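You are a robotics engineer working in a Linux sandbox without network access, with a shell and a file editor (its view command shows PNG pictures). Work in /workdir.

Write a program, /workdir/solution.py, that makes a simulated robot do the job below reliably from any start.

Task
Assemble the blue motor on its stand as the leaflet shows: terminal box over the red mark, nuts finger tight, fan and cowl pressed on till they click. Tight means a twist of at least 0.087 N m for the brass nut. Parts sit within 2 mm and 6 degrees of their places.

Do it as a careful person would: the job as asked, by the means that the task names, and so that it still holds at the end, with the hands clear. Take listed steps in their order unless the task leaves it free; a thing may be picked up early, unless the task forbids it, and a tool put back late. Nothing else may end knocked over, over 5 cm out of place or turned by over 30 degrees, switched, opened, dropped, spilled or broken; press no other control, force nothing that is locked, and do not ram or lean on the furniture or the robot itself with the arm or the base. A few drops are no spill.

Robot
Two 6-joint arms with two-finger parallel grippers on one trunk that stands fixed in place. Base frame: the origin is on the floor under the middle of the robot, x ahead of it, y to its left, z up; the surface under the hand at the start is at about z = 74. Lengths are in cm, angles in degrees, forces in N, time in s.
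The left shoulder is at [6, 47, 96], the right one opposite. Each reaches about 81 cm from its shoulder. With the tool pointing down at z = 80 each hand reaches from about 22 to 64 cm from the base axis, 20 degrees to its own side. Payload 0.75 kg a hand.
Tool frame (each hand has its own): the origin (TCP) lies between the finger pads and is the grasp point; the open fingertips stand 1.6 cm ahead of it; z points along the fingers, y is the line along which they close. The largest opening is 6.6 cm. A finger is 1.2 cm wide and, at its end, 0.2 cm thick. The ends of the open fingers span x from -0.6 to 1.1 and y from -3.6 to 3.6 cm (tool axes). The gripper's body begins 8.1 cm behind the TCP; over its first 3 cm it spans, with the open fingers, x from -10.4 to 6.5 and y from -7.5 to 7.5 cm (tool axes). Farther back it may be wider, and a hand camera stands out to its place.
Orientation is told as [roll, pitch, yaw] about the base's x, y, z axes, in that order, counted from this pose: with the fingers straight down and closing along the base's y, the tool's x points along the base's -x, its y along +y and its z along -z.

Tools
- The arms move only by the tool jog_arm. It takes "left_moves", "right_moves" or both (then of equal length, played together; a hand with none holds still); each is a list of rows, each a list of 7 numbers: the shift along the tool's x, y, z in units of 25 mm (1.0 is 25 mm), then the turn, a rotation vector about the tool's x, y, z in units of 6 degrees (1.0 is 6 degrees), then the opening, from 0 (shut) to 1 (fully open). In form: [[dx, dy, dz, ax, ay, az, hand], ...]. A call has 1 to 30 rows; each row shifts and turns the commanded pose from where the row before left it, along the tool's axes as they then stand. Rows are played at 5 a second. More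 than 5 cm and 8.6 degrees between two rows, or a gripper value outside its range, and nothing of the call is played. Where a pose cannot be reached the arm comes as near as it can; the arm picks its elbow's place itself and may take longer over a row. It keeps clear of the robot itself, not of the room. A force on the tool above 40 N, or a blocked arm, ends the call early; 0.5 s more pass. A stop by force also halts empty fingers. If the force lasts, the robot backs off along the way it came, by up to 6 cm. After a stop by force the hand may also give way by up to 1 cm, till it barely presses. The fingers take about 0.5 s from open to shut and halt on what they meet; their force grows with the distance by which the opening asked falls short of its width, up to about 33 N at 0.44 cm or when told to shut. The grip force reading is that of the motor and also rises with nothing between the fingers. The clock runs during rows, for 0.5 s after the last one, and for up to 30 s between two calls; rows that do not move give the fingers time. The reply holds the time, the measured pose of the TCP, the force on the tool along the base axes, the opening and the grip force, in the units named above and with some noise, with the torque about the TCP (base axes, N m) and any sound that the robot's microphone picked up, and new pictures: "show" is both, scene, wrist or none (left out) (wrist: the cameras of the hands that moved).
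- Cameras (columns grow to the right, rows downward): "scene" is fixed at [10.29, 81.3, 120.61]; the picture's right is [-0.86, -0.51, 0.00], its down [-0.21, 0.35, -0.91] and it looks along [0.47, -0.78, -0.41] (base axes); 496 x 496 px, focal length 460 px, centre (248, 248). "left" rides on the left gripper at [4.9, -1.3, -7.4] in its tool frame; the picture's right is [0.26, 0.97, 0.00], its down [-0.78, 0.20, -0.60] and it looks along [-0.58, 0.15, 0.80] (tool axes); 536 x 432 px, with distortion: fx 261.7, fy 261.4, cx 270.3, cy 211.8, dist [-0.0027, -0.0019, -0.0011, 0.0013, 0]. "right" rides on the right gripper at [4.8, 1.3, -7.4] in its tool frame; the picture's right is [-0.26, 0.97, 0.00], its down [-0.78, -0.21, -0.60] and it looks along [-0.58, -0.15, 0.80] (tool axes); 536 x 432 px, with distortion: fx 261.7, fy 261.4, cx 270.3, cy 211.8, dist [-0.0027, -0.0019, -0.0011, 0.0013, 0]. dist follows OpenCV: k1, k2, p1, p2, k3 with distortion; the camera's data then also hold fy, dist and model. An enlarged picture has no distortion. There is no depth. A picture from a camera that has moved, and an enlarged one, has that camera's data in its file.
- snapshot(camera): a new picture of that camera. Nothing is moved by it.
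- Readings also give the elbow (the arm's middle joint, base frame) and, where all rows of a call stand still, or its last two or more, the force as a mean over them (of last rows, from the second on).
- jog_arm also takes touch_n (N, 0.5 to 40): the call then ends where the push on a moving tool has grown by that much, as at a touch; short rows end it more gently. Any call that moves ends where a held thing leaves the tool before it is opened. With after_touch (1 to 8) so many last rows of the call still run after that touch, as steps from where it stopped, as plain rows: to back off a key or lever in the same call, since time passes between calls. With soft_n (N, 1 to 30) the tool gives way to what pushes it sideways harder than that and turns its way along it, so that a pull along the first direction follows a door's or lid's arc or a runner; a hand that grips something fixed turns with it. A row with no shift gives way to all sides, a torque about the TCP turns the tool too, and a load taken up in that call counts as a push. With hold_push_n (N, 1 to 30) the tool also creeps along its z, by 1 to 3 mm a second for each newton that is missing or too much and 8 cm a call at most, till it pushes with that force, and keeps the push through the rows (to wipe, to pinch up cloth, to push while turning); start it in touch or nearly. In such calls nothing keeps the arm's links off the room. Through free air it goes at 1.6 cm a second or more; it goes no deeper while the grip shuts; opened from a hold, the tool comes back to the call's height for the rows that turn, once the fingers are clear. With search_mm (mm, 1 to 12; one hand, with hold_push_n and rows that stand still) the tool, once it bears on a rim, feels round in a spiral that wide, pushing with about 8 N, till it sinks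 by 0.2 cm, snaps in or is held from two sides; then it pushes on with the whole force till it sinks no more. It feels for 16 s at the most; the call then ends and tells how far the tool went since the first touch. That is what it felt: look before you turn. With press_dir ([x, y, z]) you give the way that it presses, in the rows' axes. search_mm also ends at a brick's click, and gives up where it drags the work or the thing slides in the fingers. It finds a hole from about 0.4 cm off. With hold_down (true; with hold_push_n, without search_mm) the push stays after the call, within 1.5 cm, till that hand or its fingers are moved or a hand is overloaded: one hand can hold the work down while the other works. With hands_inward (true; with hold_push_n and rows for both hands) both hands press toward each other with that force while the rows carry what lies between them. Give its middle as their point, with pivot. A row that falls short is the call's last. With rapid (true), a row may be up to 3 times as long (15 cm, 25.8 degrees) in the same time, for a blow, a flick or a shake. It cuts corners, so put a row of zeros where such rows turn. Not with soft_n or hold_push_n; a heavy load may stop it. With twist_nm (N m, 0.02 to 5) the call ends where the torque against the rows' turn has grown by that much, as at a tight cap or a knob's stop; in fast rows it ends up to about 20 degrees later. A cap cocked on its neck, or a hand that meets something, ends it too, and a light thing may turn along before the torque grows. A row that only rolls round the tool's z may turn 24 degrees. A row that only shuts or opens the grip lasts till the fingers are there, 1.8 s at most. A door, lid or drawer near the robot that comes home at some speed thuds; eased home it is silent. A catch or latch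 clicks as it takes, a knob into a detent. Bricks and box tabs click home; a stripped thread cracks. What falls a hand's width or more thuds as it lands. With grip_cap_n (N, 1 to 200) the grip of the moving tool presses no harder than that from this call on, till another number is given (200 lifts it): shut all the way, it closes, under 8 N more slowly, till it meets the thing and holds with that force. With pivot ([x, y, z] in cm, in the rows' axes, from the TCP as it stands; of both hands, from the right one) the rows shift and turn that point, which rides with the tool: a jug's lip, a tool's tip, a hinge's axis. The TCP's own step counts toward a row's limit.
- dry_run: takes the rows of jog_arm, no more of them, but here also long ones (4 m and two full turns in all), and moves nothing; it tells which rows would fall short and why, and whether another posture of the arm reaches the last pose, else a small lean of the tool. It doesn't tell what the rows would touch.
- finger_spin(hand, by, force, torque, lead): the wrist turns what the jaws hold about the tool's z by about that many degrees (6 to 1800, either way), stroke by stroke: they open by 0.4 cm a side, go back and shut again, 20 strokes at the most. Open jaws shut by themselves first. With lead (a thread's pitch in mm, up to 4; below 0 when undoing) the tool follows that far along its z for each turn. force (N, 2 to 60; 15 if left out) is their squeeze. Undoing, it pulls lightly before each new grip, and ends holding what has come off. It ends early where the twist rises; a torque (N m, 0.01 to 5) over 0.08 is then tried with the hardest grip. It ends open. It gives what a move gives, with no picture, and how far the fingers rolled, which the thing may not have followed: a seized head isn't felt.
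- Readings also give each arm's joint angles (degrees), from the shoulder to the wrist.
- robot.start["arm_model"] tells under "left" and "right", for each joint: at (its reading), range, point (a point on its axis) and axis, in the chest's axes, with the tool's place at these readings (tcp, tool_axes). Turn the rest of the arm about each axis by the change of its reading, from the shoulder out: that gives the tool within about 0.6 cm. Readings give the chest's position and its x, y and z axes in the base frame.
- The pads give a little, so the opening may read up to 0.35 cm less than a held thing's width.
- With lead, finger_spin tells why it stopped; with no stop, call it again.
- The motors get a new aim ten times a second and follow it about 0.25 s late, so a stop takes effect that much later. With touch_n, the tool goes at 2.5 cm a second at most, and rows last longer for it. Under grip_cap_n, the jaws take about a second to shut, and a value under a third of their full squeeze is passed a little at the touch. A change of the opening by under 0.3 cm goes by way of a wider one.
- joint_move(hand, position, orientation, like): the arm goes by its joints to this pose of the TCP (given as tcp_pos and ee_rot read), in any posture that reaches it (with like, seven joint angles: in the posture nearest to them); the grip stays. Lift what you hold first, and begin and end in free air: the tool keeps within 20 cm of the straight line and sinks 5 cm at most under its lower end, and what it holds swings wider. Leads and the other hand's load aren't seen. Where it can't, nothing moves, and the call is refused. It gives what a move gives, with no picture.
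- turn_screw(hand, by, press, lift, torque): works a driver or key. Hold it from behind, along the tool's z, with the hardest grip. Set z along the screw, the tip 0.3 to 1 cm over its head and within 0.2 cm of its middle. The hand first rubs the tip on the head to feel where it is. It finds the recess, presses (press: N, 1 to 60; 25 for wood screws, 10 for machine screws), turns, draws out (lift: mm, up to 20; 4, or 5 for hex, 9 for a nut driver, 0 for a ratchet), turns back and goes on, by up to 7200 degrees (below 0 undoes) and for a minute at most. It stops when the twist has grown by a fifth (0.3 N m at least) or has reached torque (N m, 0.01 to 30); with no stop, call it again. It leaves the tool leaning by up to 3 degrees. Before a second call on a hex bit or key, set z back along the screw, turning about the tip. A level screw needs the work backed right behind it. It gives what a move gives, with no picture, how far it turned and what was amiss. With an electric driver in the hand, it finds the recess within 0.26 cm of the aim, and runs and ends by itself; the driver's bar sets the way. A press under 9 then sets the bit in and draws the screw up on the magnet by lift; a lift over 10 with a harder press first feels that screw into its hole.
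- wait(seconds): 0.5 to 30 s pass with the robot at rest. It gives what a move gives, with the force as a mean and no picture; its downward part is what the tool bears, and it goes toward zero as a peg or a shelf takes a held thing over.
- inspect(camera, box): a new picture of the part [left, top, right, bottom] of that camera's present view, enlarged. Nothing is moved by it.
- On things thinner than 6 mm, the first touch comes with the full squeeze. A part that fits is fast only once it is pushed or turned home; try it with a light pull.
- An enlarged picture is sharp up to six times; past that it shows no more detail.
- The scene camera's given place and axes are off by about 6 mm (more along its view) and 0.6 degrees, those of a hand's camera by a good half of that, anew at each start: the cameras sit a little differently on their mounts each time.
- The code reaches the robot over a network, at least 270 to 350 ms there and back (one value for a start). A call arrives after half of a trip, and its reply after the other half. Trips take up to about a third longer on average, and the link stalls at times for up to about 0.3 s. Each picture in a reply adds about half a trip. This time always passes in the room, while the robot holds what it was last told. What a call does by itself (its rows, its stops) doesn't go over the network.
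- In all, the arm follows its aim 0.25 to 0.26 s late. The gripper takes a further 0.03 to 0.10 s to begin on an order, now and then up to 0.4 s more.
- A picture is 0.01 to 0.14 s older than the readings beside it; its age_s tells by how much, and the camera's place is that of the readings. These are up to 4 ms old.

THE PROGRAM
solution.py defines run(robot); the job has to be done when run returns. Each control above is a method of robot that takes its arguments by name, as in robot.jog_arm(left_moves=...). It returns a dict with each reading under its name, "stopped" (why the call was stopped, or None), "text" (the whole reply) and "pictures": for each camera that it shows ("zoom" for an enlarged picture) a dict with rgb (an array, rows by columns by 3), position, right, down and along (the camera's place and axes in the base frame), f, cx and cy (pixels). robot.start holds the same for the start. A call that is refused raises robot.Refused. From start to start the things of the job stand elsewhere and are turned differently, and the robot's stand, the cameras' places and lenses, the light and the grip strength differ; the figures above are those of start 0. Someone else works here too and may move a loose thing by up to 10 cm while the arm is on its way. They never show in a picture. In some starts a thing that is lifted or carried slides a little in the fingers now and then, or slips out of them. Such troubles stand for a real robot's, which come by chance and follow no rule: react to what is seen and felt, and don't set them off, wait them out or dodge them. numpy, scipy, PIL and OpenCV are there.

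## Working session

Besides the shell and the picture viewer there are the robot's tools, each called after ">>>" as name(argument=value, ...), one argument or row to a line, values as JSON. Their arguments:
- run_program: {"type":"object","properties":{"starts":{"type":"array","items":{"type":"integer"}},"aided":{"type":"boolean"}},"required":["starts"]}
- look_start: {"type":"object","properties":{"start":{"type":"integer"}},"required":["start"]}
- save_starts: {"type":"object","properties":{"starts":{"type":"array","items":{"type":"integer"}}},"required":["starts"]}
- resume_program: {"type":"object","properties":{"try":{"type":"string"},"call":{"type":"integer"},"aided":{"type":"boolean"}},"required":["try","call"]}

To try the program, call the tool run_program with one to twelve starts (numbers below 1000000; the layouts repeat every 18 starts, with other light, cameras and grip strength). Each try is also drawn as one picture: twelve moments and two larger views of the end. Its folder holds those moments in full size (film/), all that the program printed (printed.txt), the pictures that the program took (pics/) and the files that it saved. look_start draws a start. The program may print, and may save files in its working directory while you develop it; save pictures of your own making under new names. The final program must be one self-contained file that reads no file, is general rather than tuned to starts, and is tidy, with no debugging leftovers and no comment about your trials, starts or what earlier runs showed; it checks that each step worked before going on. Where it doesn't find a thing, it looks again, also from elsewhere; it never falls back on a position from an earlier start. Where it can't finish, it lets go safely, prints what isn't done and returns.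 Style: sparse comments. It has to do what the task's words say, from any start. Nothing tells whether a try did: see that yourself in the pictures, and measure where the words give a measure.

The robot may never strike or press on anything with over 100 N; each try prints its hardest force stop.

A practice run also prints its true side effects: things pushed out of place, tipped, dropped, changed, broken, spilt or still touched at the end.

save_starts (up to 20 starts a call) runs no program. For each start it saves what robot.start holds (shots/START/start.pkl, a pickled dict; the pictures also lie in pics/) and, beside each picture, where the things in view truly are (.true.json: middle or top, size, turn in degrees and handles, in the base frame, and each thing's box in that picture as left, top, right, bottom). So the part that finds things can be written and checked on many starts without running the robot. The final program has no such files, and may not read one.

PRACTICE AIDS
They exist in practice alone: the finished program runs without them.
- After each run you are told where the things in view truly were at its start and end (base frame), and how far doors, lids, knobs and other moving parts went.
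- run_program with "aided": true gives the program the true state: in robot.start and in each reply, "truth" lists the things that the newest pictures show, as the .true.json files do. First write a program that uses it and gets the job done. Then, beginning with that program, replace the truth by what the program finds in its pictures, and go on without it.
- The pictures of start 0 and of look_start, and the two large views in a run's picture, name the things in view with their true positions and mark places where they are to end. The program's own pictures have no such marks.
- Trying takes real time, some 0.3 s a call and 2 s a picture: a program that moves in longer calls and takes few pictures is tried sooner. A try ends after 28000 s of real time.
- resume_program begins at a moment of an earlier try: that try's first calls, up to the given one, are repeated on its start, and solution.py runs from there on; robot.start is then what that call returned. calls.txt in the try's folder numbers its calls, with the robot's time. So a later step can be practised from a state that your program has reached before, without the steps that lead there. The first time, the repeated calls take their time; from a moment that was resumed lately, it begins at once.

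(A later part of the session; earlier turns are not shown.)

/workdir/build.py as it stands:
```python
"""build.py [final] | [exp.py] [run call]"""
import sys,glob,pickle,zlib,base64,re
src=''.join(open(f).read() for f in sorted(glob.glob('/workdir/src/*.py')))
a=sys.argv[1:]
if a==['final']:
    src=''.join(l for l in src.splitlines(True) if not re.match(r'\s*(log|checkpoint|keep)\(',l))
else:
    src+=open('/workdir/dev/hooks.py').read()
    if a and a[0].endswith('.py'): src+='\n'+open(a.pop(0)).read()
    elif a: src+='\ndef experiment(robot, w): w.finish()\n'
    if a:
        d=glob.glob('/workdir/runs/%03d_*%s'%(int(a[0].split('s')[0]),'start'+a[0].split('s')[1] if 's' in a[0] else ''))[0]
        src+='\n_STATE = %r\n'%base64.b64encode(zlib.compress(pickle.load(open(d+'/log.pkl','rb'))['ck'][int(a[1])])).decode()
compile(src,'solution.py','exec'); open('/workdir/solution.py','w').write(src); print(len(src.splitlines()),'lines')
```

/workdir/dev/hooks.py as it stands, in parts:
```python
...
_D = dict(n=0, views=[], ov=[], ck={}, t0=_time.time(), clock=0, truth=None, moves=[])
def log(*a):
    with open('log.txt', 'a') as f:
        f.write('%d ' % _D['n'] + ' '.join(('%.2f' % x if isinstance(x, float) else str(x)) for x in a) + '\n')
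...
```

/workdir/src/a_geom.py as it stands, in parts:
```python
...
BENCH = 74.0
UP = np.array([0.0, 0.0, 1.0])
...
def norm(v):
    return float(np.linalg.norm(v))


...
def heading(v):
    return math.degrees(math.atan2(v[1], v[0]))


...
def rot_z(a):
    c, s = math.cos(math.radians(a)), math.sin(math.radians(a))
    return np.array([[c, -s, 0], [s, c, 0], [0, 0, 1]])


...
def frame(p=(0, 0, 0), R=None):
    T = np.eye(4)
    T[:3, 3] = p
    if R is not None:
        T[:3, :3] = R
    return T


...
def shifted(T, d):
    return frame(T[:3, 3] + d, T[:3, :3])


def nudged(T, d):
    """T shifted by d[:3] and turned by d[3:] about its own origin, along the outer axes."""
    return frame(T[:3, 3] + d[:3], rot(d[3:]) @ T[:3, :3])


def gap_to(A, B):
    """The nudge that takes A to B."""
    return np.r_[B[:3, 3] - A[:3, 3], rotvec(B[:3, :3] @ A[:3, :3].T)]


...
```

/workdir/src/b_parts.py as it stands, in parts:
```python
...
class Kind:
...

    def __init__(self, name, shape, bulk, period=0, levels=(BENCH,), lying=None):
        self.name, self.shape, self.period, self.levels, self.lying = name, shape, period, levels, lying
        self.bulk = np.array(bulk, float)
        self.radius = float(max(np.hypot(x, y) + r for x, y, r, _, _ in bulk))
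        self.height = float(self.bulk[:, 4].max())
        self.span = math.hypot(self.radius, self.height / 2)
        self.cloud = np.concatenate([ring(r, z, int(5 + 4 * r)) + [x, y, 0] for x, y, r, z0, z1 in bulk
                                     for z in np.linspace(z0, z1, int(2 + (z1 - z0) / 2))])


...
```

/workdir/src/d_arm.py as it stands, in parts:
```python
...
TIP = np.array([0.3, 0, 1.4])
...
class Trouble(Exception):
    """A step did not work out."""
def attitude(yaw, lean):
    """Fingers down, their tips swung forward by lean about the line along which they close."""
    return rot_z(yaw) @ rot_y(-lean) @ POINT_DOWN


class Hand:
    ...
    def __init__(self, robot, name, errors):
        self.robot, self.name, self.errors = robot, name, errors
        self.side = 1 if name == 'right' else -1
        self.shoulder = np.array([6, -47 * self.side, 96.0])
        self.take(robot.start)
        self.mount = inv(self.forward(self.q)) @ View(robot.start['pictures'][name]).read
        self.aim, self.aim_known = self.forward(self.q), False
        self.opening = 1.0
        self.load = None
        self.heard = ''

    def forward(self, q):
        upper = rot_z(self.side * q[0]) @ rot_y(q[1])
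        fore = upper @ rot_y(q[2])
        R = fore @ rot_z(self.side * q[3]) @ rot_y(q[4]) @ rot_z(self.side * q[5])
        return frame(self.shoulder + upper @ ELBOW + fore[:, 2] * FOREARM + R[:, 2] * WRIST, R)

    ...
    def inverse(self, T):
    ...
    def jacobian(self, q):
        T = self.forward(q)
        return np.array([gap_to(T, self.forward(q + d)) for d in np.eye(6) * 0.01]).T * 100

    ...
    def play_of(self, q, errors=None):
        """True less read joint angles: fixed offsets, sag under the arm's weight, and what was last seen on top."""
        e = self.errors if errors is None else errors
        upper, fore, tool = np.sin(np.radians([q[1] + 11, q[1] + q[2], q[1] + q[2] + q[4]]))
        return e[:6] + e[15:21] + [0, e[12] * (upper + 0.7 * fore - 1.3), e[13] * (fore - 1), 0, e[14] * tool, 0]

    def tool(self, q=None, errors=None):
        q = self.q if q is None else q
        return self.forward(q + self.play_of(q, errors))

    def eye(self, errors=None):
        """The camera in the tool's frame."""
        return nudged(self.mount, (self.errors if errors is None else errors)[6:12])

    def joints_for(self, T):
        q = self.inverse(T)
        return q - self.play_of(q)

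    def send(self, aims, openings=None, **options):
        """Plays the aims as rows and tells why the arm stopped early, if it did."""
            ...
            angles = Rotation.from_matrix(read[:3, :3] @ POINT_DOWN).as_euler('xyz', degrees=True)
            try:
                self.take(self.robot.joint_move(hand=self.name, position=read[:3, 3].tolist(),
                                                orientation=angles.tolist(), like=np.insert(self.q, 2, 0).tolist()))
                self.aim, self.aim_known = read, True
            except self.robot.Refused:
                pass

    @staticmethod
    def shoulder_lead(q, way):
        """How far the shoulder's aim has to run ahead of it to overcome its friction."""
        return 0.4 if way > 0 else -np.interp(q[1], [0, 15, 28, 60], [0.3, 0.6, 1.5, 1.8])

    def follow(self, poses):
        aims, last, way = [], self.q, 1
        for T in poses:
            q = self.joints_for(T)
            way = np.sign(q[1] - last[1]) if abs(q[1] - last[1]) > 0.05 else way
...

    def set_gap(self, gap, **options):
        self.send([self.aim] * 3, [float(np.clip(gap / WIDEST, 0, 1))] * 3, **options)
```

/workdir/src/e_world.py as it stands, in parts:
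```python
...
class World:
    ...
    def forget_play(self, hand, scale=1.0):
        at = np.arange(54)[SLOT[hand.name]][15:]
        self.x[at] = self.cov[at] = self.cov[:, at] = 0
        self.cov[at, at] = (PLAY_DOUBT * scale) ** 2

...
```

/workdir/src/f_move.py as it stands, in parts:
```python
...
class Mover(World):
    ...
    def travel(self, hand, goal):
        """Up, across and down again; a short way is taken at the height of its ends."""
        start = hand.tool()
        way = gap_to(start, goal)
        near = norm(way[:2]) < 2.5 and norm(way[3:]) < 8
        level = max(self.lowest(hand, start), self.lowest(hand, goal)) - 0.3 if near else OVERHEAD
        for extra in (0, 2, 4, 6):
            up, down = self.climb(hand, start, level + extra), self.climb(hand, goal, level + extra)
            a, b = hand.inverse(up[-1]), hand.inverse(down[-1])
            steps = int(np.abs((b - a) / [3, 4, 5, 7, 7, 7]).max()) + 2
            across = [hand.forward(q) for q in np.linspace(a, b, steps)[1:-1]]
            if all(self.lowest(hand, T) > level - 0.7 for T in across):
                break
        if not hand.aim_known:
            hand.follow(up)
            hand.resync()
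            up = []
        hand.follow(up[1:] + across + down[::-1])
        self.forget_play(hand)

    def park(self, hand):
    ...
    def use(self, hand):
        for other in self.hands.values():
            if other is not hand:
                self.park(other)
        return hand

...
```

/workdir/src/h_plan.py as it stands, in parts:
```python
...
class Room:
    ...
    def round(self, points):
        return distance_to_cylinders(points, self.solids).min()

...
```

```bash
cd /workdir && awk '$1>226 && $1<240' runs/008_start4/moves.txt | tr -s ' ' | cut -c1-150; awk '$1>101 && $1<111' runs/008_start4/moves.txt | tr -s ' '| cut -c1-150; python - <<'E'
import re,glob,numpy as np
np.set_printoptions(precision=2,suppress=True)
D=[]
for f in glob.glob('/workdir/runs/00[78]*/moves.txt'):
    last={}
    for l in open(f):
        a=[np.array(t.split(),float) for t in re.findall(r'\[([^\]]*)\]',l)]; h=l.split()[1]; n=int(l.split()[3])
        if h in last and n>4: D.append((a[2],a[1],a[2]-last[h]))
        last[h]=a[2]
for j in range(6):
    for s in (1,-1):
        d=np.array([(q[1],lag[j]) for q,lag,dq in D if dq[j]*s>2]); print(j,s,len(d),d[:,1].mean().round(2),d[:,1].std().round(2),np.polyfit(d[:,0],d[:,1],1) if j==1 else '')
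E
```

```text
228 l rows 3 tcp [38.12 13.1 78.98] lag [-0.24 -0.47 -0.05 0.09 -0.55 0.01] q [46. 36. 90. 2. 53. 2.] gap 0.00 F [ 2. -2. 2.] M [ 0.21 0.09 -0.02] 
229 l rows 3 tcp [38.14 13.1 78.97] lag [-0.19 -0.44 0.37 -0.04 -1.29 0.06] q [46. 36. 90. 2. 53. 2.] gap 0.00 F [ 1. -1. 9.] M [ 0.36 0.19 -0.09] 
230 l rows 3 tcp [38.14 13.11 78.97] lag [-0.2 -0.22 0.4 -0. -1.53 -0.06] q [46. 36. 90. 2. 52. 2.] gap 0.00 F [-1. 0. 13.] M [ 0.26 0.34 -0.03] 
231 l rows 3 tcp [38.13 13.11 78.98] lag [-0.2 0.01 0.44 0.01 -1.79 -0.05] q [46. 36. 91. 2. 51. 2.] gap 0.00 F [-2. 2. 16.] M [0.32 0.41 0.06] 
232 l rows 3 tcp [38.12 13.12 78.98] lag [-0.21 0.29 0.34 0.02 -1.86 -0.05] q [46. 35. 91. 2. 51. 2.] gap 0.00 F [-5. 4. 20.] M [0.41 0.47 0.05] 
233 l rows 3 tcp [38.11 13.13 78.98] lag [-0.18 0.63 0.16 -0.07 -1.79 0.06] q [46. 35. 92. 2. 50. 2.] gap 0.00 F [-6. 6. 23.] M [0.4 0.52 0.06] 
234 l rows 3 tcp [38.11 13.13 78.98] lag [-0.13 0.79 0.3 -0.22 -2.18 0.23] q [46. 35. 92. 2. 49. 2.] gap 0.00 F [-7. 7. 24.] M [ 0.55 0.47 -0.04] 
235 l rows 3 tcp [38.09 13.14 79. ] lag [-0.14 1.19 0.03 -0.21 -2.01 0.16] q [46. 35. 93. 2. 48. 2.] gap 0.00 F [-9. 9. 28.] M [0.52 0.61 0.01] 
236 l rows 3 tcp [38.08 13.14 79.02] lag [-0.19 1.06 -0.61 -0.08 -0.76 0.1 ] q [46. 35. 93. 2. 49. 2.] gap 0.00 F [-11. 10. 20.] M [0.22 0.02 0. ] 
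237 l rows 3 tcp [38.1 13.12 79. ] lag [-0.19 0.45 -0.36 -0.11 -0.72 0.07] q [46. 35. 91. 2. 50. 2.] gap 0.00 F [-8. 7. 12.] M [ 0.01 -0.01 -0.02] 
238 l rows 3 tcp [38.1 13.11 79.02] lag [-0.18 0.19 -0.77 -0.12 0.22 0.06] q [46. 36. 91. 2. 51. 2.] gap 0.00 F [-5. 4. 5.] M [-0.13 -0.12 0.01] 
239 l rows 3 tcp [37.96 13.31 79.07] lag [-0.16 -0.17 -0.88 -0.03 -0.02 0.15] q [46. 36. 90. 2. 53. 2.] gap 0.00 F [-5. 5. 1.] M [-0.12 -0.18 -0.03] 
102 l rows 2 tcp [40.65 16.63 87.49] lag [ 0.02 -1.26 0.15 -0.06 -0.59 0.42] q [41. 27. 88. 2. 63. -3.] gap 1.59 F [ 5. -5. 0.] M [ 0.16 0.15 -0.03] 
103 l rows 2 tcp [40.6 16.65 87.36] lag [-0.02 -1.22 0.11 -0.1 -0.55 0.43] q [41. 26. 89. 2. 63. -3.] gap 1.59 F [ 2. -3. -0.] M [-0.03 0.06 -0.01] 
104 l rows 2 tcp [40.6 16.65 87.36] lag [-0.05 -1.22 0.12 -0.15 -0.57 0.44] q [41. 26. 89. 2. 63. -3.] gap 1.59 F [ 2. -2. -0.] M [0.03 0.17 0.04] 
105 l rows 2 tcp [40.59 16.66 87.36] lag [-0.08 -1.2 0.1 -0.19 -0.6 0.45] q [41. 26. 89. 2. 63. -3.] gap 1.59 F [ 2. -2. -0.] M [0.04 0.11 0.06] 
106 l rows 2 tcp [40.65 16.73 87.38] lag [ 0. -1.18 0.12 -0.24 -0.69 0.47] q [40. 26. 89. 2. 63. -3.] gap 1.59 F [ 2. -2. 0.] M [-0.05 -0.01 0.02] 
107 l rows 2 tcp [40.65 16.73 87.38] lag [ 0.09 -1.18 0.17 -0.28 -0.82 0.49] q [40. 26. 89. 2. 63. -3.] gap 1.59 F [ 2. -1. 0.] M [0.04 0.12 0. ] 
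108 l rows 2 tcp [40.78 16.77 87.38] lag [ 0.18 -1.17 0.21 0.01 -0.72 0.28] q [40. 26. 89. 2. 63. -3.] gap 1.59 F [ 4. -3. -0.] M [0.08 0.19 0.01] 
109 l rows 2 tcp [40.39 16.99 86.41] lag [ 0.26 -0.3 -0.62 0.04 -0.18 0.06] q [40. 28. 89. 2. 63. -3.] gap 1.59 F [-6. 4. -0.] M [-0.06 -0.19 -0.05] 
110 l rows 3 tcp [40.33 16.89 86.39] lag [ 0.17 -0.35 -0.57 -0.07 -0.18 0.12] q [41. 28. 89. 2. 63. -3.] gap 0.49 F [-3. 3. 0.] M [ 0.17 0.01 -0.06] 
0 1 35 0.07 0.16 
0 -1 46 -0.1 0.14 
1 1 38 -0.25 0.23 [-0.   -0.21]
1 -1 51 -1.48 0.59 [-0.02 -1.23]
2 1 47 -0.0 0.24 
2 -1 36 -0.98 0.5 
3 1 14 0.15 0.21 
3 -1 20 -0.15 0.19 
4 1 34 0.13 0.29 
4 -1 47 -0.27 0.21 
5 1 34 0.19 0.25 
5 -1 36 -0.21 0.24 
```

```bash
cd /workdir && python - <<'E'
p='/workdir/src/d_arm.py'; s=open(p).read()
i=s.index("    @staticmethod\n    def shoulder_lead"); j=s.index("    def set_gap")
s=s[:i]+'''    def lead(self, q, way):
        """How far the aims have to run ahead of joints that turn this way, against sag and friction."""
        weight = self.load.kind.weight if self.load else 0
        sag = np.array([0, 0.75 + 0.01 * q[1] + weight, 0.45 + 0.7 * weight, 0, 0.15, 0])
        return way * np.array([0.09, 0.5 + 0.01 * q[1], 0.45, 0.15, 0.2, 0.2]) - sag

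    def follow(self, poses, **options):
        aims, last = [], self.q
        for T in poses:
            q = self.joints_for(T)
            self.way = np.where(np.abs(q - last) > 0.05, np.sign(q - last), self.way)
            aims.append(self.forward(q + self.lead(q, self.way)))
            last = q
        return self.send(aims + aims[-1:], **options)

    def line_to(self, T, step=0.5, **options):
        start = self.tool()
        way = gap_to(start, T)
        n = int(max(norm(way[:3]) / step, norm(way[3:]) / 3)) + 1
        return self.follow([nudged(start, way * i / n) for i in range(1, n + 1)], **options)

    def fine_step(self, point, shift, turn=0.0):
        """Joint steps that shift a point of the tool and turn it about the vertical, without the sticky waist and shoulder."""
        J = self.jacobian(self.q + self.play_of(self.q))
        J[:3] += np.radians(np.cross(J[3:].T, self.tool()[:3, :3] @ point)).T
        return np.r_[0, 0, np.linalg.solve(J[[0, 1, 2, 5], 2:], np.r_[shift, turn])]

    def nudge(self, point, shift, turn=0.0, **options):
        step, aim = self.fine_step(point, shift, turn), self.inverse(self.aim)
        way = np.where(np.abs(step) > 0.05, np.sign(step), self.way) * [0, 0, 1, 1, 1, 1]
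        aim += KICK * (self.lead(self.q, way) - self.lead(self.q, self.way))
        if self.way[:2].any():
            aim[:2] = (self.q + self.lead(self.q, way))[:2]
        self.way = way
        n = int(norm(shift) / 0.1) + 1
        return self.send([self.forward(aim + step * i / n) for i in range(1, n + 1)], **options)

    def settle(self, T, point, within, height=0.15, tries=10):
        """Servos on the readings till the point of the tool is where it is at T."""
        for _ in range(tries):
            off = gap_to(self.tool() @ frame(point), T @ frame(point))
            log('   off', rot_z(-heading(T[:3, 3] - self.shoulder)) @ off[:3], off[3:].round(1))
            if norm(off[:2]) < within and abs(off[2]) < height and abs(off[5]) < 0.5:
                return True
            if self.nudge(point, 0.85 * off[:3] * [1, 1, abs(off[2]) > 0.7 * height], off[5] * (abs(off[5]) > 0.3)):
                break
        return False

'''+s[j:]
s=s.replace("        self.opening = 1.0\n","        self.opening, self.way = 1.0, np.zeros(6)\n",1)
open(p,'w').write(s)
p='/workdir/src/b_parts.py'; s=open(p).read()
s=s.replace("levels=(BENCH,), lying=None):","levels=(BENCH,), lying=None, weight=0.0):").replace("        self.bulk = np.array(bulk, float)","        self.bulk, self.weight = np.array(bulk, float), weight")
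open(p,'w').write(s)
p='/workdir/src/f_move.py'; s=open(p).read()
s=s.replace("""        hand.follow(up[1:] + across + down[::-1])
        self.forget_play(hand)
""","""        why = hand.follow(up[1:] + across + down[::-1])
        self.forget_play(hand)
        if why:
            raise Trouble(f'the {hand.name} arm stopped: {why}')
""")
open(p,'w').write(s)
E
cat > dev/x3.py <<'E'
def experiment(robot, w):
    global KICK
    for h in w.hands.values(): h.way = np.zeros(6)
    h = w.use(w.hands['left']); rng = np.random.default_rng(1); Z = rot_z(41)
    for KICK in (0.7, 0.3):
        for T0 in (frame([44, 14, 92], attitude(-41, 0)), frame([54, 4, 93], attitude(-30, 25))) * 3:
            T = shifted(T0, rng.uniform(-.5, .5, 3)); w.travel(h, shifted(T, UP * .5)); n = _D['n']
            ok = h.settle(T, TIP, 0.035); n = _D['n'] - n
            h.nudge(TIP, -UP * 0.5); log('K', KICK, ok, n, 'after', Z @ gap_to(h.tool() @ frame(TIP), T @ frame(TIP))[:3])
E
python build.py dev/x3.py 8 61
```

```text
1402 lines
```

>>> resume_program(
  try="008_start4",
  call=61,
)

```text
start 4: the program ran to its end; ended at 329 s after 121 calls; force stops 0; side effects: none; picture: runs/012_start4/film.png
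truly, at the start (base frame, cm): rotor middle [45.7, 30.3, 80.7], turned -137.0 degrees; spacer ring middle [32.2, 43.7, 75.9], turned -78.0 degrees; ball bearing middle [33.0, 37.7, 75.4], turned -78.0 degrees; ball bearing middle [34.2, 31.8, 75.4], turned -78.0 degrees; stator middle [45.7, -6.6, 77.3], turned 56.0 degrees; end shield middle [28.5, 10.2, 75.1], turned -34.0 degrees; run capacitor middle [28.4, -4.9, 76.6], turned 180.0 degrees; tie rod washer middle [35.7, 45.6, 76.0], turned -78.0 degrees; tie rod washer middle [36.7, 40.9, 76.0], turned -78.0 degrees; tie rod washer middle [37.6, 36.2, 76.0], turned -78.0 degrees; tie rod washer middle [38.6, 31.5, 76.0], turned -78.0 degrees; cooling fan middle [51.1, 41.8, 75.0], turned -102.0 degrees; fan cowl middle [54.4, -25.3, 76.1], turned -66.0 degrees; brass nut middle [27.9, 44.0, 75.5], turned -78.0 degrees; brass nut middle [28.8, 39.3, 75.5], turned -61.0 degrees; brass nut middle [29.8, 34.6, 75.5], turned -44.0 degrees
truly, at the end (base frame, cm): rotor middle [45.7, 30.3, 80.7], turned -137.0 degrees; spacer ring middle [32.2, 43.7, 75.9], turned -78.0 degrees; ball bearing middle [33.0, 37.7, 75.4], turned -78.0 degrees; ball bearing middle [34.2, 31.8, 75.4], turned -78.0 degrees; stator middle [45.7, -6.6, 77.3], turned 56.0 degrees; end shield middle [28.5, 10.2, 75.1], turned -34.0 degrees; run capacitor middle [28.4, -4.9, 76.6], turned 180.0 degrees; tie rod washer middle [35.7, 45.6, 76.0], turned -78.0 degrees; tie rod washer middle [36.7, 40.9, 76.0], turned -78.0 degrees; tie rod washer middle [37.6, 36.2, 76.0], turned -78.0 degrees; tie rod washer middle [38.6, 31.5, 76.0], turned -78.0 degrees; cooling fan middle [51.1, 41.8, 75.0], turned -102.0 degrees; fan cowl middle [54.4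, -25.3, 76.1], turned -66.0 degrees; brass nut middle [27.9, 44.0, 75.5], turned -78.0 degrees; brass nut middle [28.8, 39.3, 75.5], turned -61.0 degrees; brass nut middle [29.8, 34.6, 75.5], turned -44.0 degrees
```

```bash
cd /workdir && d=$(ls -d runs/* | tail -1); cat $d/log.txt | tr -s ' ' | sed -E 's/^[0-9]+ off (\[[^]]*\]).*/\1/; s/0\././g' | tr '\n' ' ' | sed -E 's/(after \[[^]]*\])/\1\n/g'
```

```text
[-.01 .04 -.5 ] [-.06 .04 -.42] [.12 .03 .14] [-.08 . .01] [-.11 -. -.02] [-.04 -. -.02] [-.05 -.01 -.03] [-.04 .01 -.03] [-.04 .01 -.04] [.08 .01 .05] 12 K .70 False 10 after [ .11 -. .46]
 [ .2 -.14 -.35] [-.08 -.1 -.62] [-.05 .02 -.05] [.2 .02 .77] [-.28 .01 -1.52] [ .21 -.05 .89] [-.04 -. -.48] [-. .01 .13] 21 K .70 True 7 after [.08 .05 .68]
 [ .16 .05 -.73] [-.01 -. -.37] [ .11 -.06 .21] [.01 .09 .07] [-.01 .09 .04] [-.03 -.15 .03] [-.02 .01 . ] 29 K .70 True 6 after [-.02 .07 .44]
 [ .25 -.06 -.49] [-.18 -.18 -.63] [ .03 -.03 .44] [ .07 -.03 .11] [-.04 -.05 -.3 ] [.04 .13 .49] [ .01 -.04 -.26] [.02 .1 .12] [-.08 -.02 -.37] [.08 . .26] 41 K .70 False 10 after [ .02 -.01 .38]
 [ .17 -.15 -.56] [ .11 -. -.1 ] [ .13 -.03 -.07] [ .02 -.02 -.07] 46 K .70 True 3 after [-.09 .04 .38]
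 [ .28 -.14 -.45] [-.04 -.05 -.51] [-.02 -.02 .09] 50 K .70 True 2 after [ .05 -.02 .67]
 [ .24 .14 -.4 ] [ .09 .14 -.19] [.12 .08 .1 ] [-.05 -.12 .12] [ .05 -.08 .11] [ .11 -.08 .06] [ .08 -.07 .03] [-.09 .07 -.03] [ .02 .09 -.03] [-. .08 -.06] 62 K .30 False 10 after [-.1 -.08 .32]
 [ .31 .1 -.64] [-.13 .03 -.22] [-.09 .02 . ] [.01 .01 .16] [ .08 -.01 .08] [ .07 -.01 .03] [ .06 . -. ] [-.11 -.02 -.43] [-.04 -. .12] [-.03 -. .09] 73 K .30 True 9 after [-.09 -.01 .29]
 [ .2 .05 -.73] [ .24 .02 -.02] [ .09 .03 -.03] [-.1 .03 -.01] [-.01 .03 .05] [ .03 -.08 .04] [ .04 -.05 .05] [ .05 -.05 .04] [ .04 -.05 .02] [-.06 .1 .01] 85 K .30 False 10 after [-.09 -. .23]
 [ .29 .11 -.48] [-.19 .01 -1.09] [.04 .02 .62] [ .12 -.01 .07] [ .08 -.02 -.02] [-.08 -.03 -.39] [-.13 -.03 -.31] [-.1 .02 -.15] [.07 .01 .3 ] [ .13 -. .02] 97 K .30 False 10 after [ .01 -.02 .49]
 [ .37 -.07 -.5 ] [ .16 -.04 -.49] [-.1 .01 .03] [-.09 .04 .03] [.09 .03 . ] [ .04 .03 -.01] [ .05 .02 -.02] [ .04 -.04 -.05] [ .03 -.04 -.07] [ .01 -.05 -.1 ] 109 K .30 False 10 after [-.25 -.02 .1 ]
 [ .26 -.02 -.46] [-.12 -.13 -.59] [-.06 -.12 .02] [-.02 .13 .04] [ .04 -.1 -.05] [-.1 -.03 -.68] [.01 .01 .64] [ .16 -. .3 ] [ .05 -.01 -.45] [-.1 .01 -.2 ] 121 K .30 False 10 after [-.01 .03 .54]
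 121 END real 77 cpu 1 clock 328.80 
```

```bash
cd /workdir && cat > dev/x3.py <<'E'
def experiment(robot, w):
    for h in w.hands.values(): h.way = np.zeros(6)
    h = w.use(w.hands['left']); T = frame([46, 12, 92], attitude(-41, 5)); w.travel(h, T); Z = rot_z(41); A = h.aim; h.send([A] * 10); B = h.forward(h.q)
    for a in (0.7, 1.5, 3, 8):
        out = []
        for i in list(range(1, 11)) + list(range(9, -1, -1)):
            P = shifted(A, Z.T @ [1, 1, 0] * 0.03 * i)
            h.send([P @ frame(R=rot_z(a)), P]); d = gap_to(B, h.forward(h.q)); out.append([*(Z @ d[:3] * 100), d[5] * 10])
        for k, row in zip('rlzy', np.array(out).T): log(a, k, ' '.join('%3d' % round(v) for v in row))
    out = []
    for i in range(1, 13):
        h.send([A @ frame(R=rot_z(-0.25 * i))]); out.append(gap_to(B, h.forward(h.q))[5])
    log(np.array(out))
E
python build.py dev/x3.py 8 61
```

```text
1406 lines
```

>>> resume_program(
  try="008_start4",
  call=61,
)

```text
start 4: the program ran to its end; ended at 251 s after 94 calls; force stops 0; side effects: none; picture: runs/013_start4/film.png
truly, at the start (base frame, cm): rotor middle [45.7, 30.3, 80.7], turned -137.0 degrees; spacer ring middle [32.2, 43.7, 75.9], turned -78.0 degrees; ball bearing middle [33.0, 37.7, 75.4], turned -78.0 degrees; ball bearing middle [34.2, 31.8, 75.4], turned -78.0 degrees; stator middle [45.7, -6.6, 77.3], turned 56.0 degrees; end shield middle [28.5, 10.2, 75.1], turned -34.0 degrees; run capacitor middle [28.4, -4.9, 76.6], turned 180.0 degrees; tie rod washer middle [35.7, 45.6, 76.0], turned -78.0 degrees; tie rod washer middle [36.7, 40.9, 76.0], turned -78.0 degrees; tie rod washer middle [37.6, 36.2, 76.0], turned -78.0 degrees; tie rod washer middle [38.6,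 31.5, 76.0], turned -78.0 degrees; cooling fan middle [51.1, 41.8, 75.0], turned -102.0 degrees; fan cowl middle [54.4, -25.3, 76.1], turned -66.0 degrees; brass nut middle [27.9, 44.0, 75.5], turned -78.0 degrees; brass nut middle [28.8, 39.3, 75.5], turned -61.0 degrees; brass nut middle [29.8, 34.6, 75.5], turned -44.0 degrees
truly, at the end (base frame, cm): rotor middle [45.7, 30.3, 80.7], turned -137.0 degrees; spacer ring middle [32.2, 43.7, 75.9], turned -78.0 degrees; ball bearing middle [33.0, 37.7, 75.4], turned -78.0 degrees; ball bearing middle [34.2, 31.8, 75.4], turned -78.0 degrees; stator middle [45.7, -6.6, 77.3], turned 56.0 degrees; end shield middle [28.5, 10.2, 75.1], turned -34.0 degrees; run capacitor middle [28.4, -4.9, 76.6], turned 180.0 degrees; tie rod washer middle [35.7, 45.6, 76.0], turned -78.0 degrees; tie rod washer middle [36.7, 40.9, 76.0], turned -78.0 degrees; tie rod washer middle [37.6, 36.2, 76.0], turned -78.0 degrees; tie rod washer middle [38.6, 31.5, 76.0], turned -78.0 degrees; cooling fan middle [51.1, 41.8, 75.0], turned -102.0 degrees; fan cowl middle [54.4, -25.3, 76.1], turned -66.0 degrees; brass nut middle [27.9, 44.0, 75.5], turned -78.0 degrees; brass nut middle [28.8, 39.3, 75.5], turned -61.0 degrees; brass nut middle [29.8, 34.6, 75.5], turned -44.0 degrees
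```

```bash
cd /workdir && d=$(ls -d runs/* | tail -1); cat $d/log.txt
```

```text
22 0.70 r  -2   6  11   8   3   3   4   5   7   9  10  12  13  13  13   6   5   4  -5  -6
22 0.70 l   9   7   7  11  15  15  15  22  23  24  24  25  25  25  25  24  24  25  26  25
22 0.70 z  -5 -21 -32 -48 -49 -48 -48 -46 -45 -43 -42 -40 -40 -40 -41 -54 -56 -59 -73 -73
22 0.70 y   1   2   1  -2   0   1   1   1   1   1   1   1   1   1   1   1   1   1   1   1
42 1.50 r -11 -18  -5  -3  -2  -2   0   9  13  17  15  21  20  19  13  15   8   1   0  -4
42 1.50 l  25  23  22  22  24  25  26  26  35  36  35  35  37  30  34  34  35  26  26  19
42 1.50 z -72 -68 -42 -42 -41 -42 -40 -27 -19 -19 -20 -20 -23 -25 -35 -51 -63 -70 -70 -77
42 1.50 y   1  -3   0   2   1  -1   2  -1   1  -1   1   2  -1  -2   0   1   3   2   4   6
62 3 r  -4 -17  -3  -8  -3   5   8  15  11  16  21  20  15  13   5   4   5   3  -5  -9
62 3 l  19  15  16  19  21  20  21  32  36  36  34  37  33  32  33  37  36  30  28  24
62 3 z -84 -80 -81 -69 -43 -35 -34 -34 -34 -24 -23 -25 -48 -48 -59 -59 -62 -67 -70 -91
62 3 y   0  -2   1   1   0   0   0  -2  -1  -1  -1   2   2  -1   1   2   0   2   3   1
82 8 r -10 -19 -19  -9  -7  -2   1   3   2  12  12  10  13   7  -4   1   6   7  -6  -9
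82 8 l  24  24  25  28  25  22  21  23  27  29  29  33  33  34  33  32  30  31  22  21
82 8 z -91 -86 -77 -65 -63 -59 -54 -47 -45 -44 -44 -43 -44 -69 -66 -63 -63 -63 -72 -79
82 8 y   1  -1  -2  -1   2   1   1  -2   0  -2   2   0   2   0   0   1   1   2  -1   0
94 [0.51 0.51 0.8  1.2  1.29 1.49 1.49 1.99 2.2  2.68 2.68 3.18]
94 END real 65 cpu 1 clock 250.60
```

```bash
cd /workdir && python - <<'E'
p='/workdir/src/d_arm.py'; s=open(p).read()
s=s.replace("""        return self.send([self.forward(aim + step * i / n) for i in range(1, n + 1)], **options)""","""        return self.send([self.forward(aim + step * min(1, i / n) + np.eye(6)[5] * WIG * ((n + 1 - i) % 2)) for i in range(1, n + 2)], **options)""")
s=s.replace("0.85 * off[:3]","GAIN * off[:3]")
open(p,'w').write(s)
E
cat > dev/x3.py <<'E'
def experiment(robot, w):
    global KICK, WIG, GAIN
    for h in w.hands.values(): h.way = np.zeros(6)
    h = w.use(w.hands['left']); rng = np.random.default_rng(1); Z = rot_z(41)
    for KICK, WIG, GAIN in ((0, 1.2, 0.7), (np.array([0, 0, .15, .5, .4, .5]), 1.2, 0.7), (0, 0, 0.6)):
        for T0 in (frame([44, 14, 92], attitude(-41, 0)), frame([54, 4, 93], attitude(-30, 25))) * 3:
            T = shifted(T0, rng.uniform(-.5, .5, 3)); w.travel(h, shifted(T, UP * .5)); n = _D['n']
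            ok = h.settle(T, TIP, 0.04); n = _D['n'] - n
            h.nudge(TIP, -UP * 0.4); log('K', WIG, ok, n, 'after', Z @ gap_to(h.tool() @ frame(TIP), T @ frame(TIP))[:3])
E
python build.py dev/x3.py 8 61
```

```text
1402 lines
```

>>> resume_program(
  try="008_start4",
  call=61,
)

```text
start 4: the program ran to its end; ended at 418 s after 171 calls; force stops 0; side effects: none; picture: runs/014_start4/film.png
truly, at the start (base frame, cm): rotor middle [45.7, 30.3, 80.7], turned -137.0 degrees; spacer ring middle [32.2, 43.7, 75.9], turned -78.0 degrees; ball bearing middle [33.0, 37.7, 75.4], turned -78.0 degrees; ball bearing middle [34.2, 31.8, 75.4], turned -78.0 degrees; stator middle [45.7, -6.6, 77.3], turned 56.0 degrees; end shield middle [28.5, 10.2, 75.1], turned -34.0 degrees; run capacitor middle [28.4, -4.9, 76.6], turned 180.0 degrees; tie rod washer middle [35.7, 45.6, 76.0], turned -78.0 degrees; tie rod washer middle [36.7, 40.9, 76.0], turned -78.0 degrees; tie rod washer middle [37.6, 36.2, 76.0], turned -78.0 degrees; tie rod washer middle [38.6, 31.5, 76.0], turned -78.0 degrees; cooling fan middle [51.1, 41.8, 75.0], turned -102.0 degrees; fan cowl middle [54.4, -25.3, 76.1], turned -66.0 degrees; brass nut middle [27.9, 44.0, 75.5], turned -78.0 degrees; brass nut middle [28.8, 39.3, 75.5], turned -61.0 degrees; brass nut middle [29.8, 34.6, 75.5], turned -44.0 degrees
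truly, at the end (base frame, cm): rotor middle [45.7, 30.3, 80.7], turned -137.0 degrees; spacer ring middle [32.2, 43.7, 75.9], turned -78.0 degrees; ball bearing middle [33.0, 37.7, 75.4], turned -78.0 degrees; ball bearing middle [34.2, 31.8, 75.4], turned -78.0 degrees; stator middle [45.7, -6.6, 77.3], turned 56.0 degrees; end shield middle [28.5, 10.2, 75.1], turned -34.0 degrees; run capacitor middle [28.4, -4.9, 76.6], turned 180.0 degrees; tie rod washer middle [35.7, 45.6, 76.0], turned -78.0 degrees; tie rod washer middle [36.7, 40.9, 76.0], turned -78.0 degrees; tie rod washer middle [37.6, 36.2, 76.0], turned -78.0 degrees; tie rod washer middle [38.6, 31.5, 76.0], turned -78.0 degrees; cooling fan middle [51.1, 41.8, 75.0], turned -102.0 degrees; fan cowl middle [54.4, -25.3, 76.1], turned -66.0 degrees; brass nut middle [27.9, 44.0, 75.5], turned -78.0 degrees; brass nut middle [28.8, 39.3, 75.5], turned -61.0 degrees; brass nut middle [29.8, 34.6, 75.5], turned -44.0 degrees
```

```bash
cd /workdir && d=$(ls -d runs/* | tail -1); cat $d/log.txt | tr -s ' ' | sed -E 's/^[0-9]+ off (\[[^]]*\]).*/\1/; s/0\././g' | tr '\n' ' ' | sed -E 's/(after \[[^]]*\])/\1\n/g'
```

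```text
[-.01 .04 -.5 ] [-.22 .06 -.54] [-.05 .05 -.24] [-.12 -.07 -.05] [-.06 .03 -.03] [ .08 -.06 .09] [ .09 -.06 .09] [ .05 -.02 .08] [.01 .06 .08] [.01 .06 .06] 12 K 1.20 False 10 after [-.18 -.02 .18]
 [ .11 -.18 -.42] [-.28 -.05 -.88] [-.16 -.15 -.38] [ .01 -.06 .4 ] [-.05 -.03 -.31] [.07 .11 .2 ] [ .06 -.03 .14] [-.1 -.05 -.19] [ .01 -. -.18] [-.08 .04 -.21] 24 K 1.20 False 10 after [-.01 -.06 .56]
 [ .15 .25 -.38] [-. .17 -.39] [ .01 .08 -.23] [.07 .07 .02] [-. -.02 .04] 30 K 1.20 True 4 after [-.11 -.05 .28]
 [-.02 .2 -.57] [-.29 .06 -.51] [-.13 -.03 -.12] [-.01 -.02 .01] 35 K 1.20 True 3 after [-.04 -.07 .38]
 [-.03 .16 -.31] [ .07 .19 -.18] [ .07 .07 -.11] [ .07 .01 -. ] [.08 .01 .01] [-.06 -.12 .03] [-.06 -.04 .04] [-.05 .01 .04] [.03 .01 .05] 45 K 1.20 True 8 after [.11 .03 .52]
 [-.04 -.01 -.28] [-.22 -.05 -.44] [-.05 . .27] [ .1 -.02 .31] [-.11 .02 -.3 ] [-.03 .01 -.34] [-.04 .01 -.19] [. .02 .17] [ .02 -.04 .18] [ .04 -.02 .03] 56 K 1.20 True 9 after [-.01 .02 .34]
 [ .03 .02 -.53] [ .07 .09 -.18] [ .07 .09 -.18] [-.03 -.03 .07] [ .05 -. .06] [ .05 -. .06] [-.08 .04 .06] [ .04 -.07 .08] [-.05 -.05 .13] [ .05 .03 -.01] 68 K 1.20 False 10 after [-.13 .03 .37]
 [-.16 .08 -.41] [-.14 -.03 .09] [ . -.04 .1 ] 72 K 1.20 True 2 after [-.06 -.03 .34]
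 [-.1 .43 -.41] [ .12 .14 -.05] [ .07 .14 -.02] [ .01 -.09 -.06] [ .02 -.02 -.05] 78 K 1.20 True 4 after [-.14 .07 .14]
 [-.07 .16 -.41] [-.19 .08 -.37] [-.01 -.06 .29] [.05 .08 .23] [-.13 -.03 -.28] [-.04 . -.14] [ .03 -.01 .13] 86 K 1.20 True 6 after [-.02 .02 .5 ]
 [-.17 -.12 -.47] [ .08 -.03 .01] [.06 .03 .02] [ .07 -.08 .03] [.06 .13 .01] [ .05 -.06 .05] [-.11 -.02 .04] [.04 .04 .04] [.01 .04 .07] 96 K 1.20 True 8 after [.03 .04 .66]
 [-.03 .08 -.31] [-.32 .07 -.46] [ .04 -.07 -.33] [-.08 -.04 .07] [.1 .05 .19] [-.05 .05 -.05] [-.04 -.01 -.05] [-. -.03 .05] [ .07 .06 -.17] [-.06 .05 .08] 108 K 1.20 False 10 after [-.11 . .24]
 [-.28 .24 -.51] [.21 .24 .29] [.3 .13 .27] [.14 .03 .21] [.09 .03 .1 ] [ .05 -.06 .09] [-.02 .02 .01] 116 K 0 True 6 after [-.21 .09 .24]
 [-.06 .22 -.29] [-.31 .21 -.55] [-.17 .11 -.04] [-.07 -.01 -.01] [-.05 -.01 -. ] [-.05 -.01 .01] [.15 .12 .09] [-. .07 .1 ] [.01 .05 .11] [. .05 .11] 128 K 0 False 10 after [ . -.08 .28]
 [-.16 .06 -.42] [.17 .09 .06] [.18 .1 .06] [ .06 -.05 .06] [ .03 -.04 .06] [ .02 -.04 .08] [ .02 -.04 .08] [-.11 .01 .08] [-.07 .04 .08] [-.07 .04 .09] 140 K 0 False 10 after [-.07 .05 .06]
 [-.24 .08 -.38] [-.25 -.01 .02] [-.16 .02 .45] [.12 .01 .52] [-.02 . -.32] [-.06 .01 -.28] [-.02 .01 .27] [.05 .02 .46] [.07 .02 .09] [ .02 -. -.17] 152 K 0 False 10 after [-.11 .02 -.21]
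 [-.22 .03 -.55] [ .12 .08 -.06] [ .13 .07 -.04] [-. .06 -.01] [. .07 .01] [ .01 -.04 . ] 159 K 0 True 5 after [-.14 -.04 .16]
 [-.34 .2 -.47] [-.16 .12 .82] [ . -.06 .61] [-.06 -.05 .09] [-.01 .08 .02] [-.02 .09 . ] [.05 .01 .01] [-.05 -. .14] [-.04 .01 .25] [-.04 .01 .26] 171 K 0 False 10 after [.01 . .38]
 171 END real 106 cpu 1 clock 417.40 
```

```bash
cd /workdir && ls -la . src dev && wc -l src/*.py
```

```text
.:
total 184
drwxr-xr-x  8 agent agent   4096 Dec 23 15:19 .
drwxr-xr-x 22 root  root    4096 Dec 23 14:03 ..
-rw-r--r--  1 agent agent    847 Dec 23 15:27 build.py
drwxr-xr-x  2 agent agent   4096 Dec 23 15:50 dev
drwxr-xr-x  2 agent agent   4096 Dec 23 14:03 pics
drwxr-xr-x 17 agent agent   4096 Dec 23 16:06 runs
drwxr-xr-x 20 agent agent   4096 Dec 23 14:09 shots
-rw-r--r--  1 agent agent 122278 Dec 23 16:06 solution.py
drwxr-xr-x  2 agent agent   4096 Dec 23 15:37 src
drwxr-xr-x  3 agent agent   4096 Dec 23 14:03 start0
-rw-r--r--  1 agent agent  23641 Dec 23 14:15 truth_all.txt

dev:
total 116
drwxr-xr-x 2 agent agent 4096 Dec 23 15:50 .
drwxr-xr-x 8 agent agent 4096 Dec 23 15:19 ..
-rw-r--r-- 1 agent agent 3798 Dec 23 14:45 eng.py
-rw-r--r-- 1 agent agent 5974 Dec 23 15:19 hooks.py
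-rw-r--r-- 1 agent agent  635 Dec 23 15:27 ld.py
-rw-r--r-- 1 agent agent 3951 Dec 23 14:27 lib0.py
-rw-r--r-- 1 agent agent 1156 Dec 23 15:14 map.py
-rw-r--r-- 1 agent agent 2533 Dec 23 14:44 meas.py
-rw-r--r-- 1 agent agent  722 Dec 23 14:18 mont.py
-rw-r--r-- 1 agent agent 1272 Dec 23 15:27 off.py
-rw-r--r-- 1 agent agent  897 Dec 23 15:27 ov.py
-rw-r--r-- 1 agent agent 1073 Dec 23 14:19 stand0.py
-rw-r--r-- 1 agent agent  969 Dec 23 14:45 t1.py
-rw-r--r-- 1 agent agent 1212 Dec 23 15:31 t10.py
-rw-r--r-- 1 agent agent  703 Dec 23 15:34 t11.py
-rw-r--r-- 1 agent agent  480 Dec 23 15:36 t12.py
-rw-r--r-- 1 agent agent  387 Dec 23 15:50 t13.py
-rw-r--r-- 1 agent agent 1538 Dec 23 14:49 t2.py
-rw-r--r-- 1 agent agent 1198 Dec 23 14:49 t3.py
-rw-r--r-- 1 agent agent  639 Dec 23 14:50 t4.py
-rw-r--r-- 1 agent agent 1918 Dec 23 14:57 t5.py
-rw-r--r-- 1 agent agent  649 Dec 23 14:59 t6.py
-rw-r--r-- 1 agent agent 2280 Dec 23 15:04 t7.py
-rw-r--r-- 1 agent agent  758 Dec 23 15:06 t8.py
-rw-r--r-- 1 agent agent  857 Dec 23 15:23 t9.py
-rw-r--r-- 1 agent agent  407 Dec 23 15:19 x1.py
-rw-r--r-- 1 agent agent 1407 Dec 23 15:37 x2.py
-rw-r--r-- 1 agent agent  667 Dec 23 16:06 x3.py

src:
total 92
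drwxr-xr-x 2 agent agent 4096 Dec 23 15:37 .
drwxr-xr-x 8 agent agent 4096 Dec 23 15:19 ..
-rw-r--r-- 1 agent agent 8288 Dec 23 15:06 a_geom.py
-rw-r--r-- 1 agent agent 8967 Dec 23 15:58 b_parts.py
-rw-r--r-- 1 agent agent 7987 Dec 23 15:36 c_vision.py
-rw-r--r-- 1 agent agent 9260 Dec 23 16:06 d_arm.py
-rw-r--r-- 1 agent agent 9870 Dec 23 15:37 e_world.py
-rw-r--r-- 1 agent agent 3530 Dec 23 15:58 f_move.py
-rw-r--r-- 1 agent agent 5900 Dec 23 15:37 g_survey.py
-rw-r--r-- 1 agent agent 6079 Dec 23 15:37 h_plan.py
-rw-r--r-- 1 agent agent 2276 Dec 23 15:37 i_pick.py
-rw-r--r-- 1 agent agent   34 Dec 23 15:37 z_main.py
  217 src/a_geom.py
  165 src/b_parts.py
  145 src/c_vision.py
  192 src/d_arm.py
  191 src/e_world.py
   79 src/f_move.py
  115 src/g_survey.py
  126 src/h_plan.py
   51 src/i_pick.py
    4 src/z_main.py
 1285 total
```

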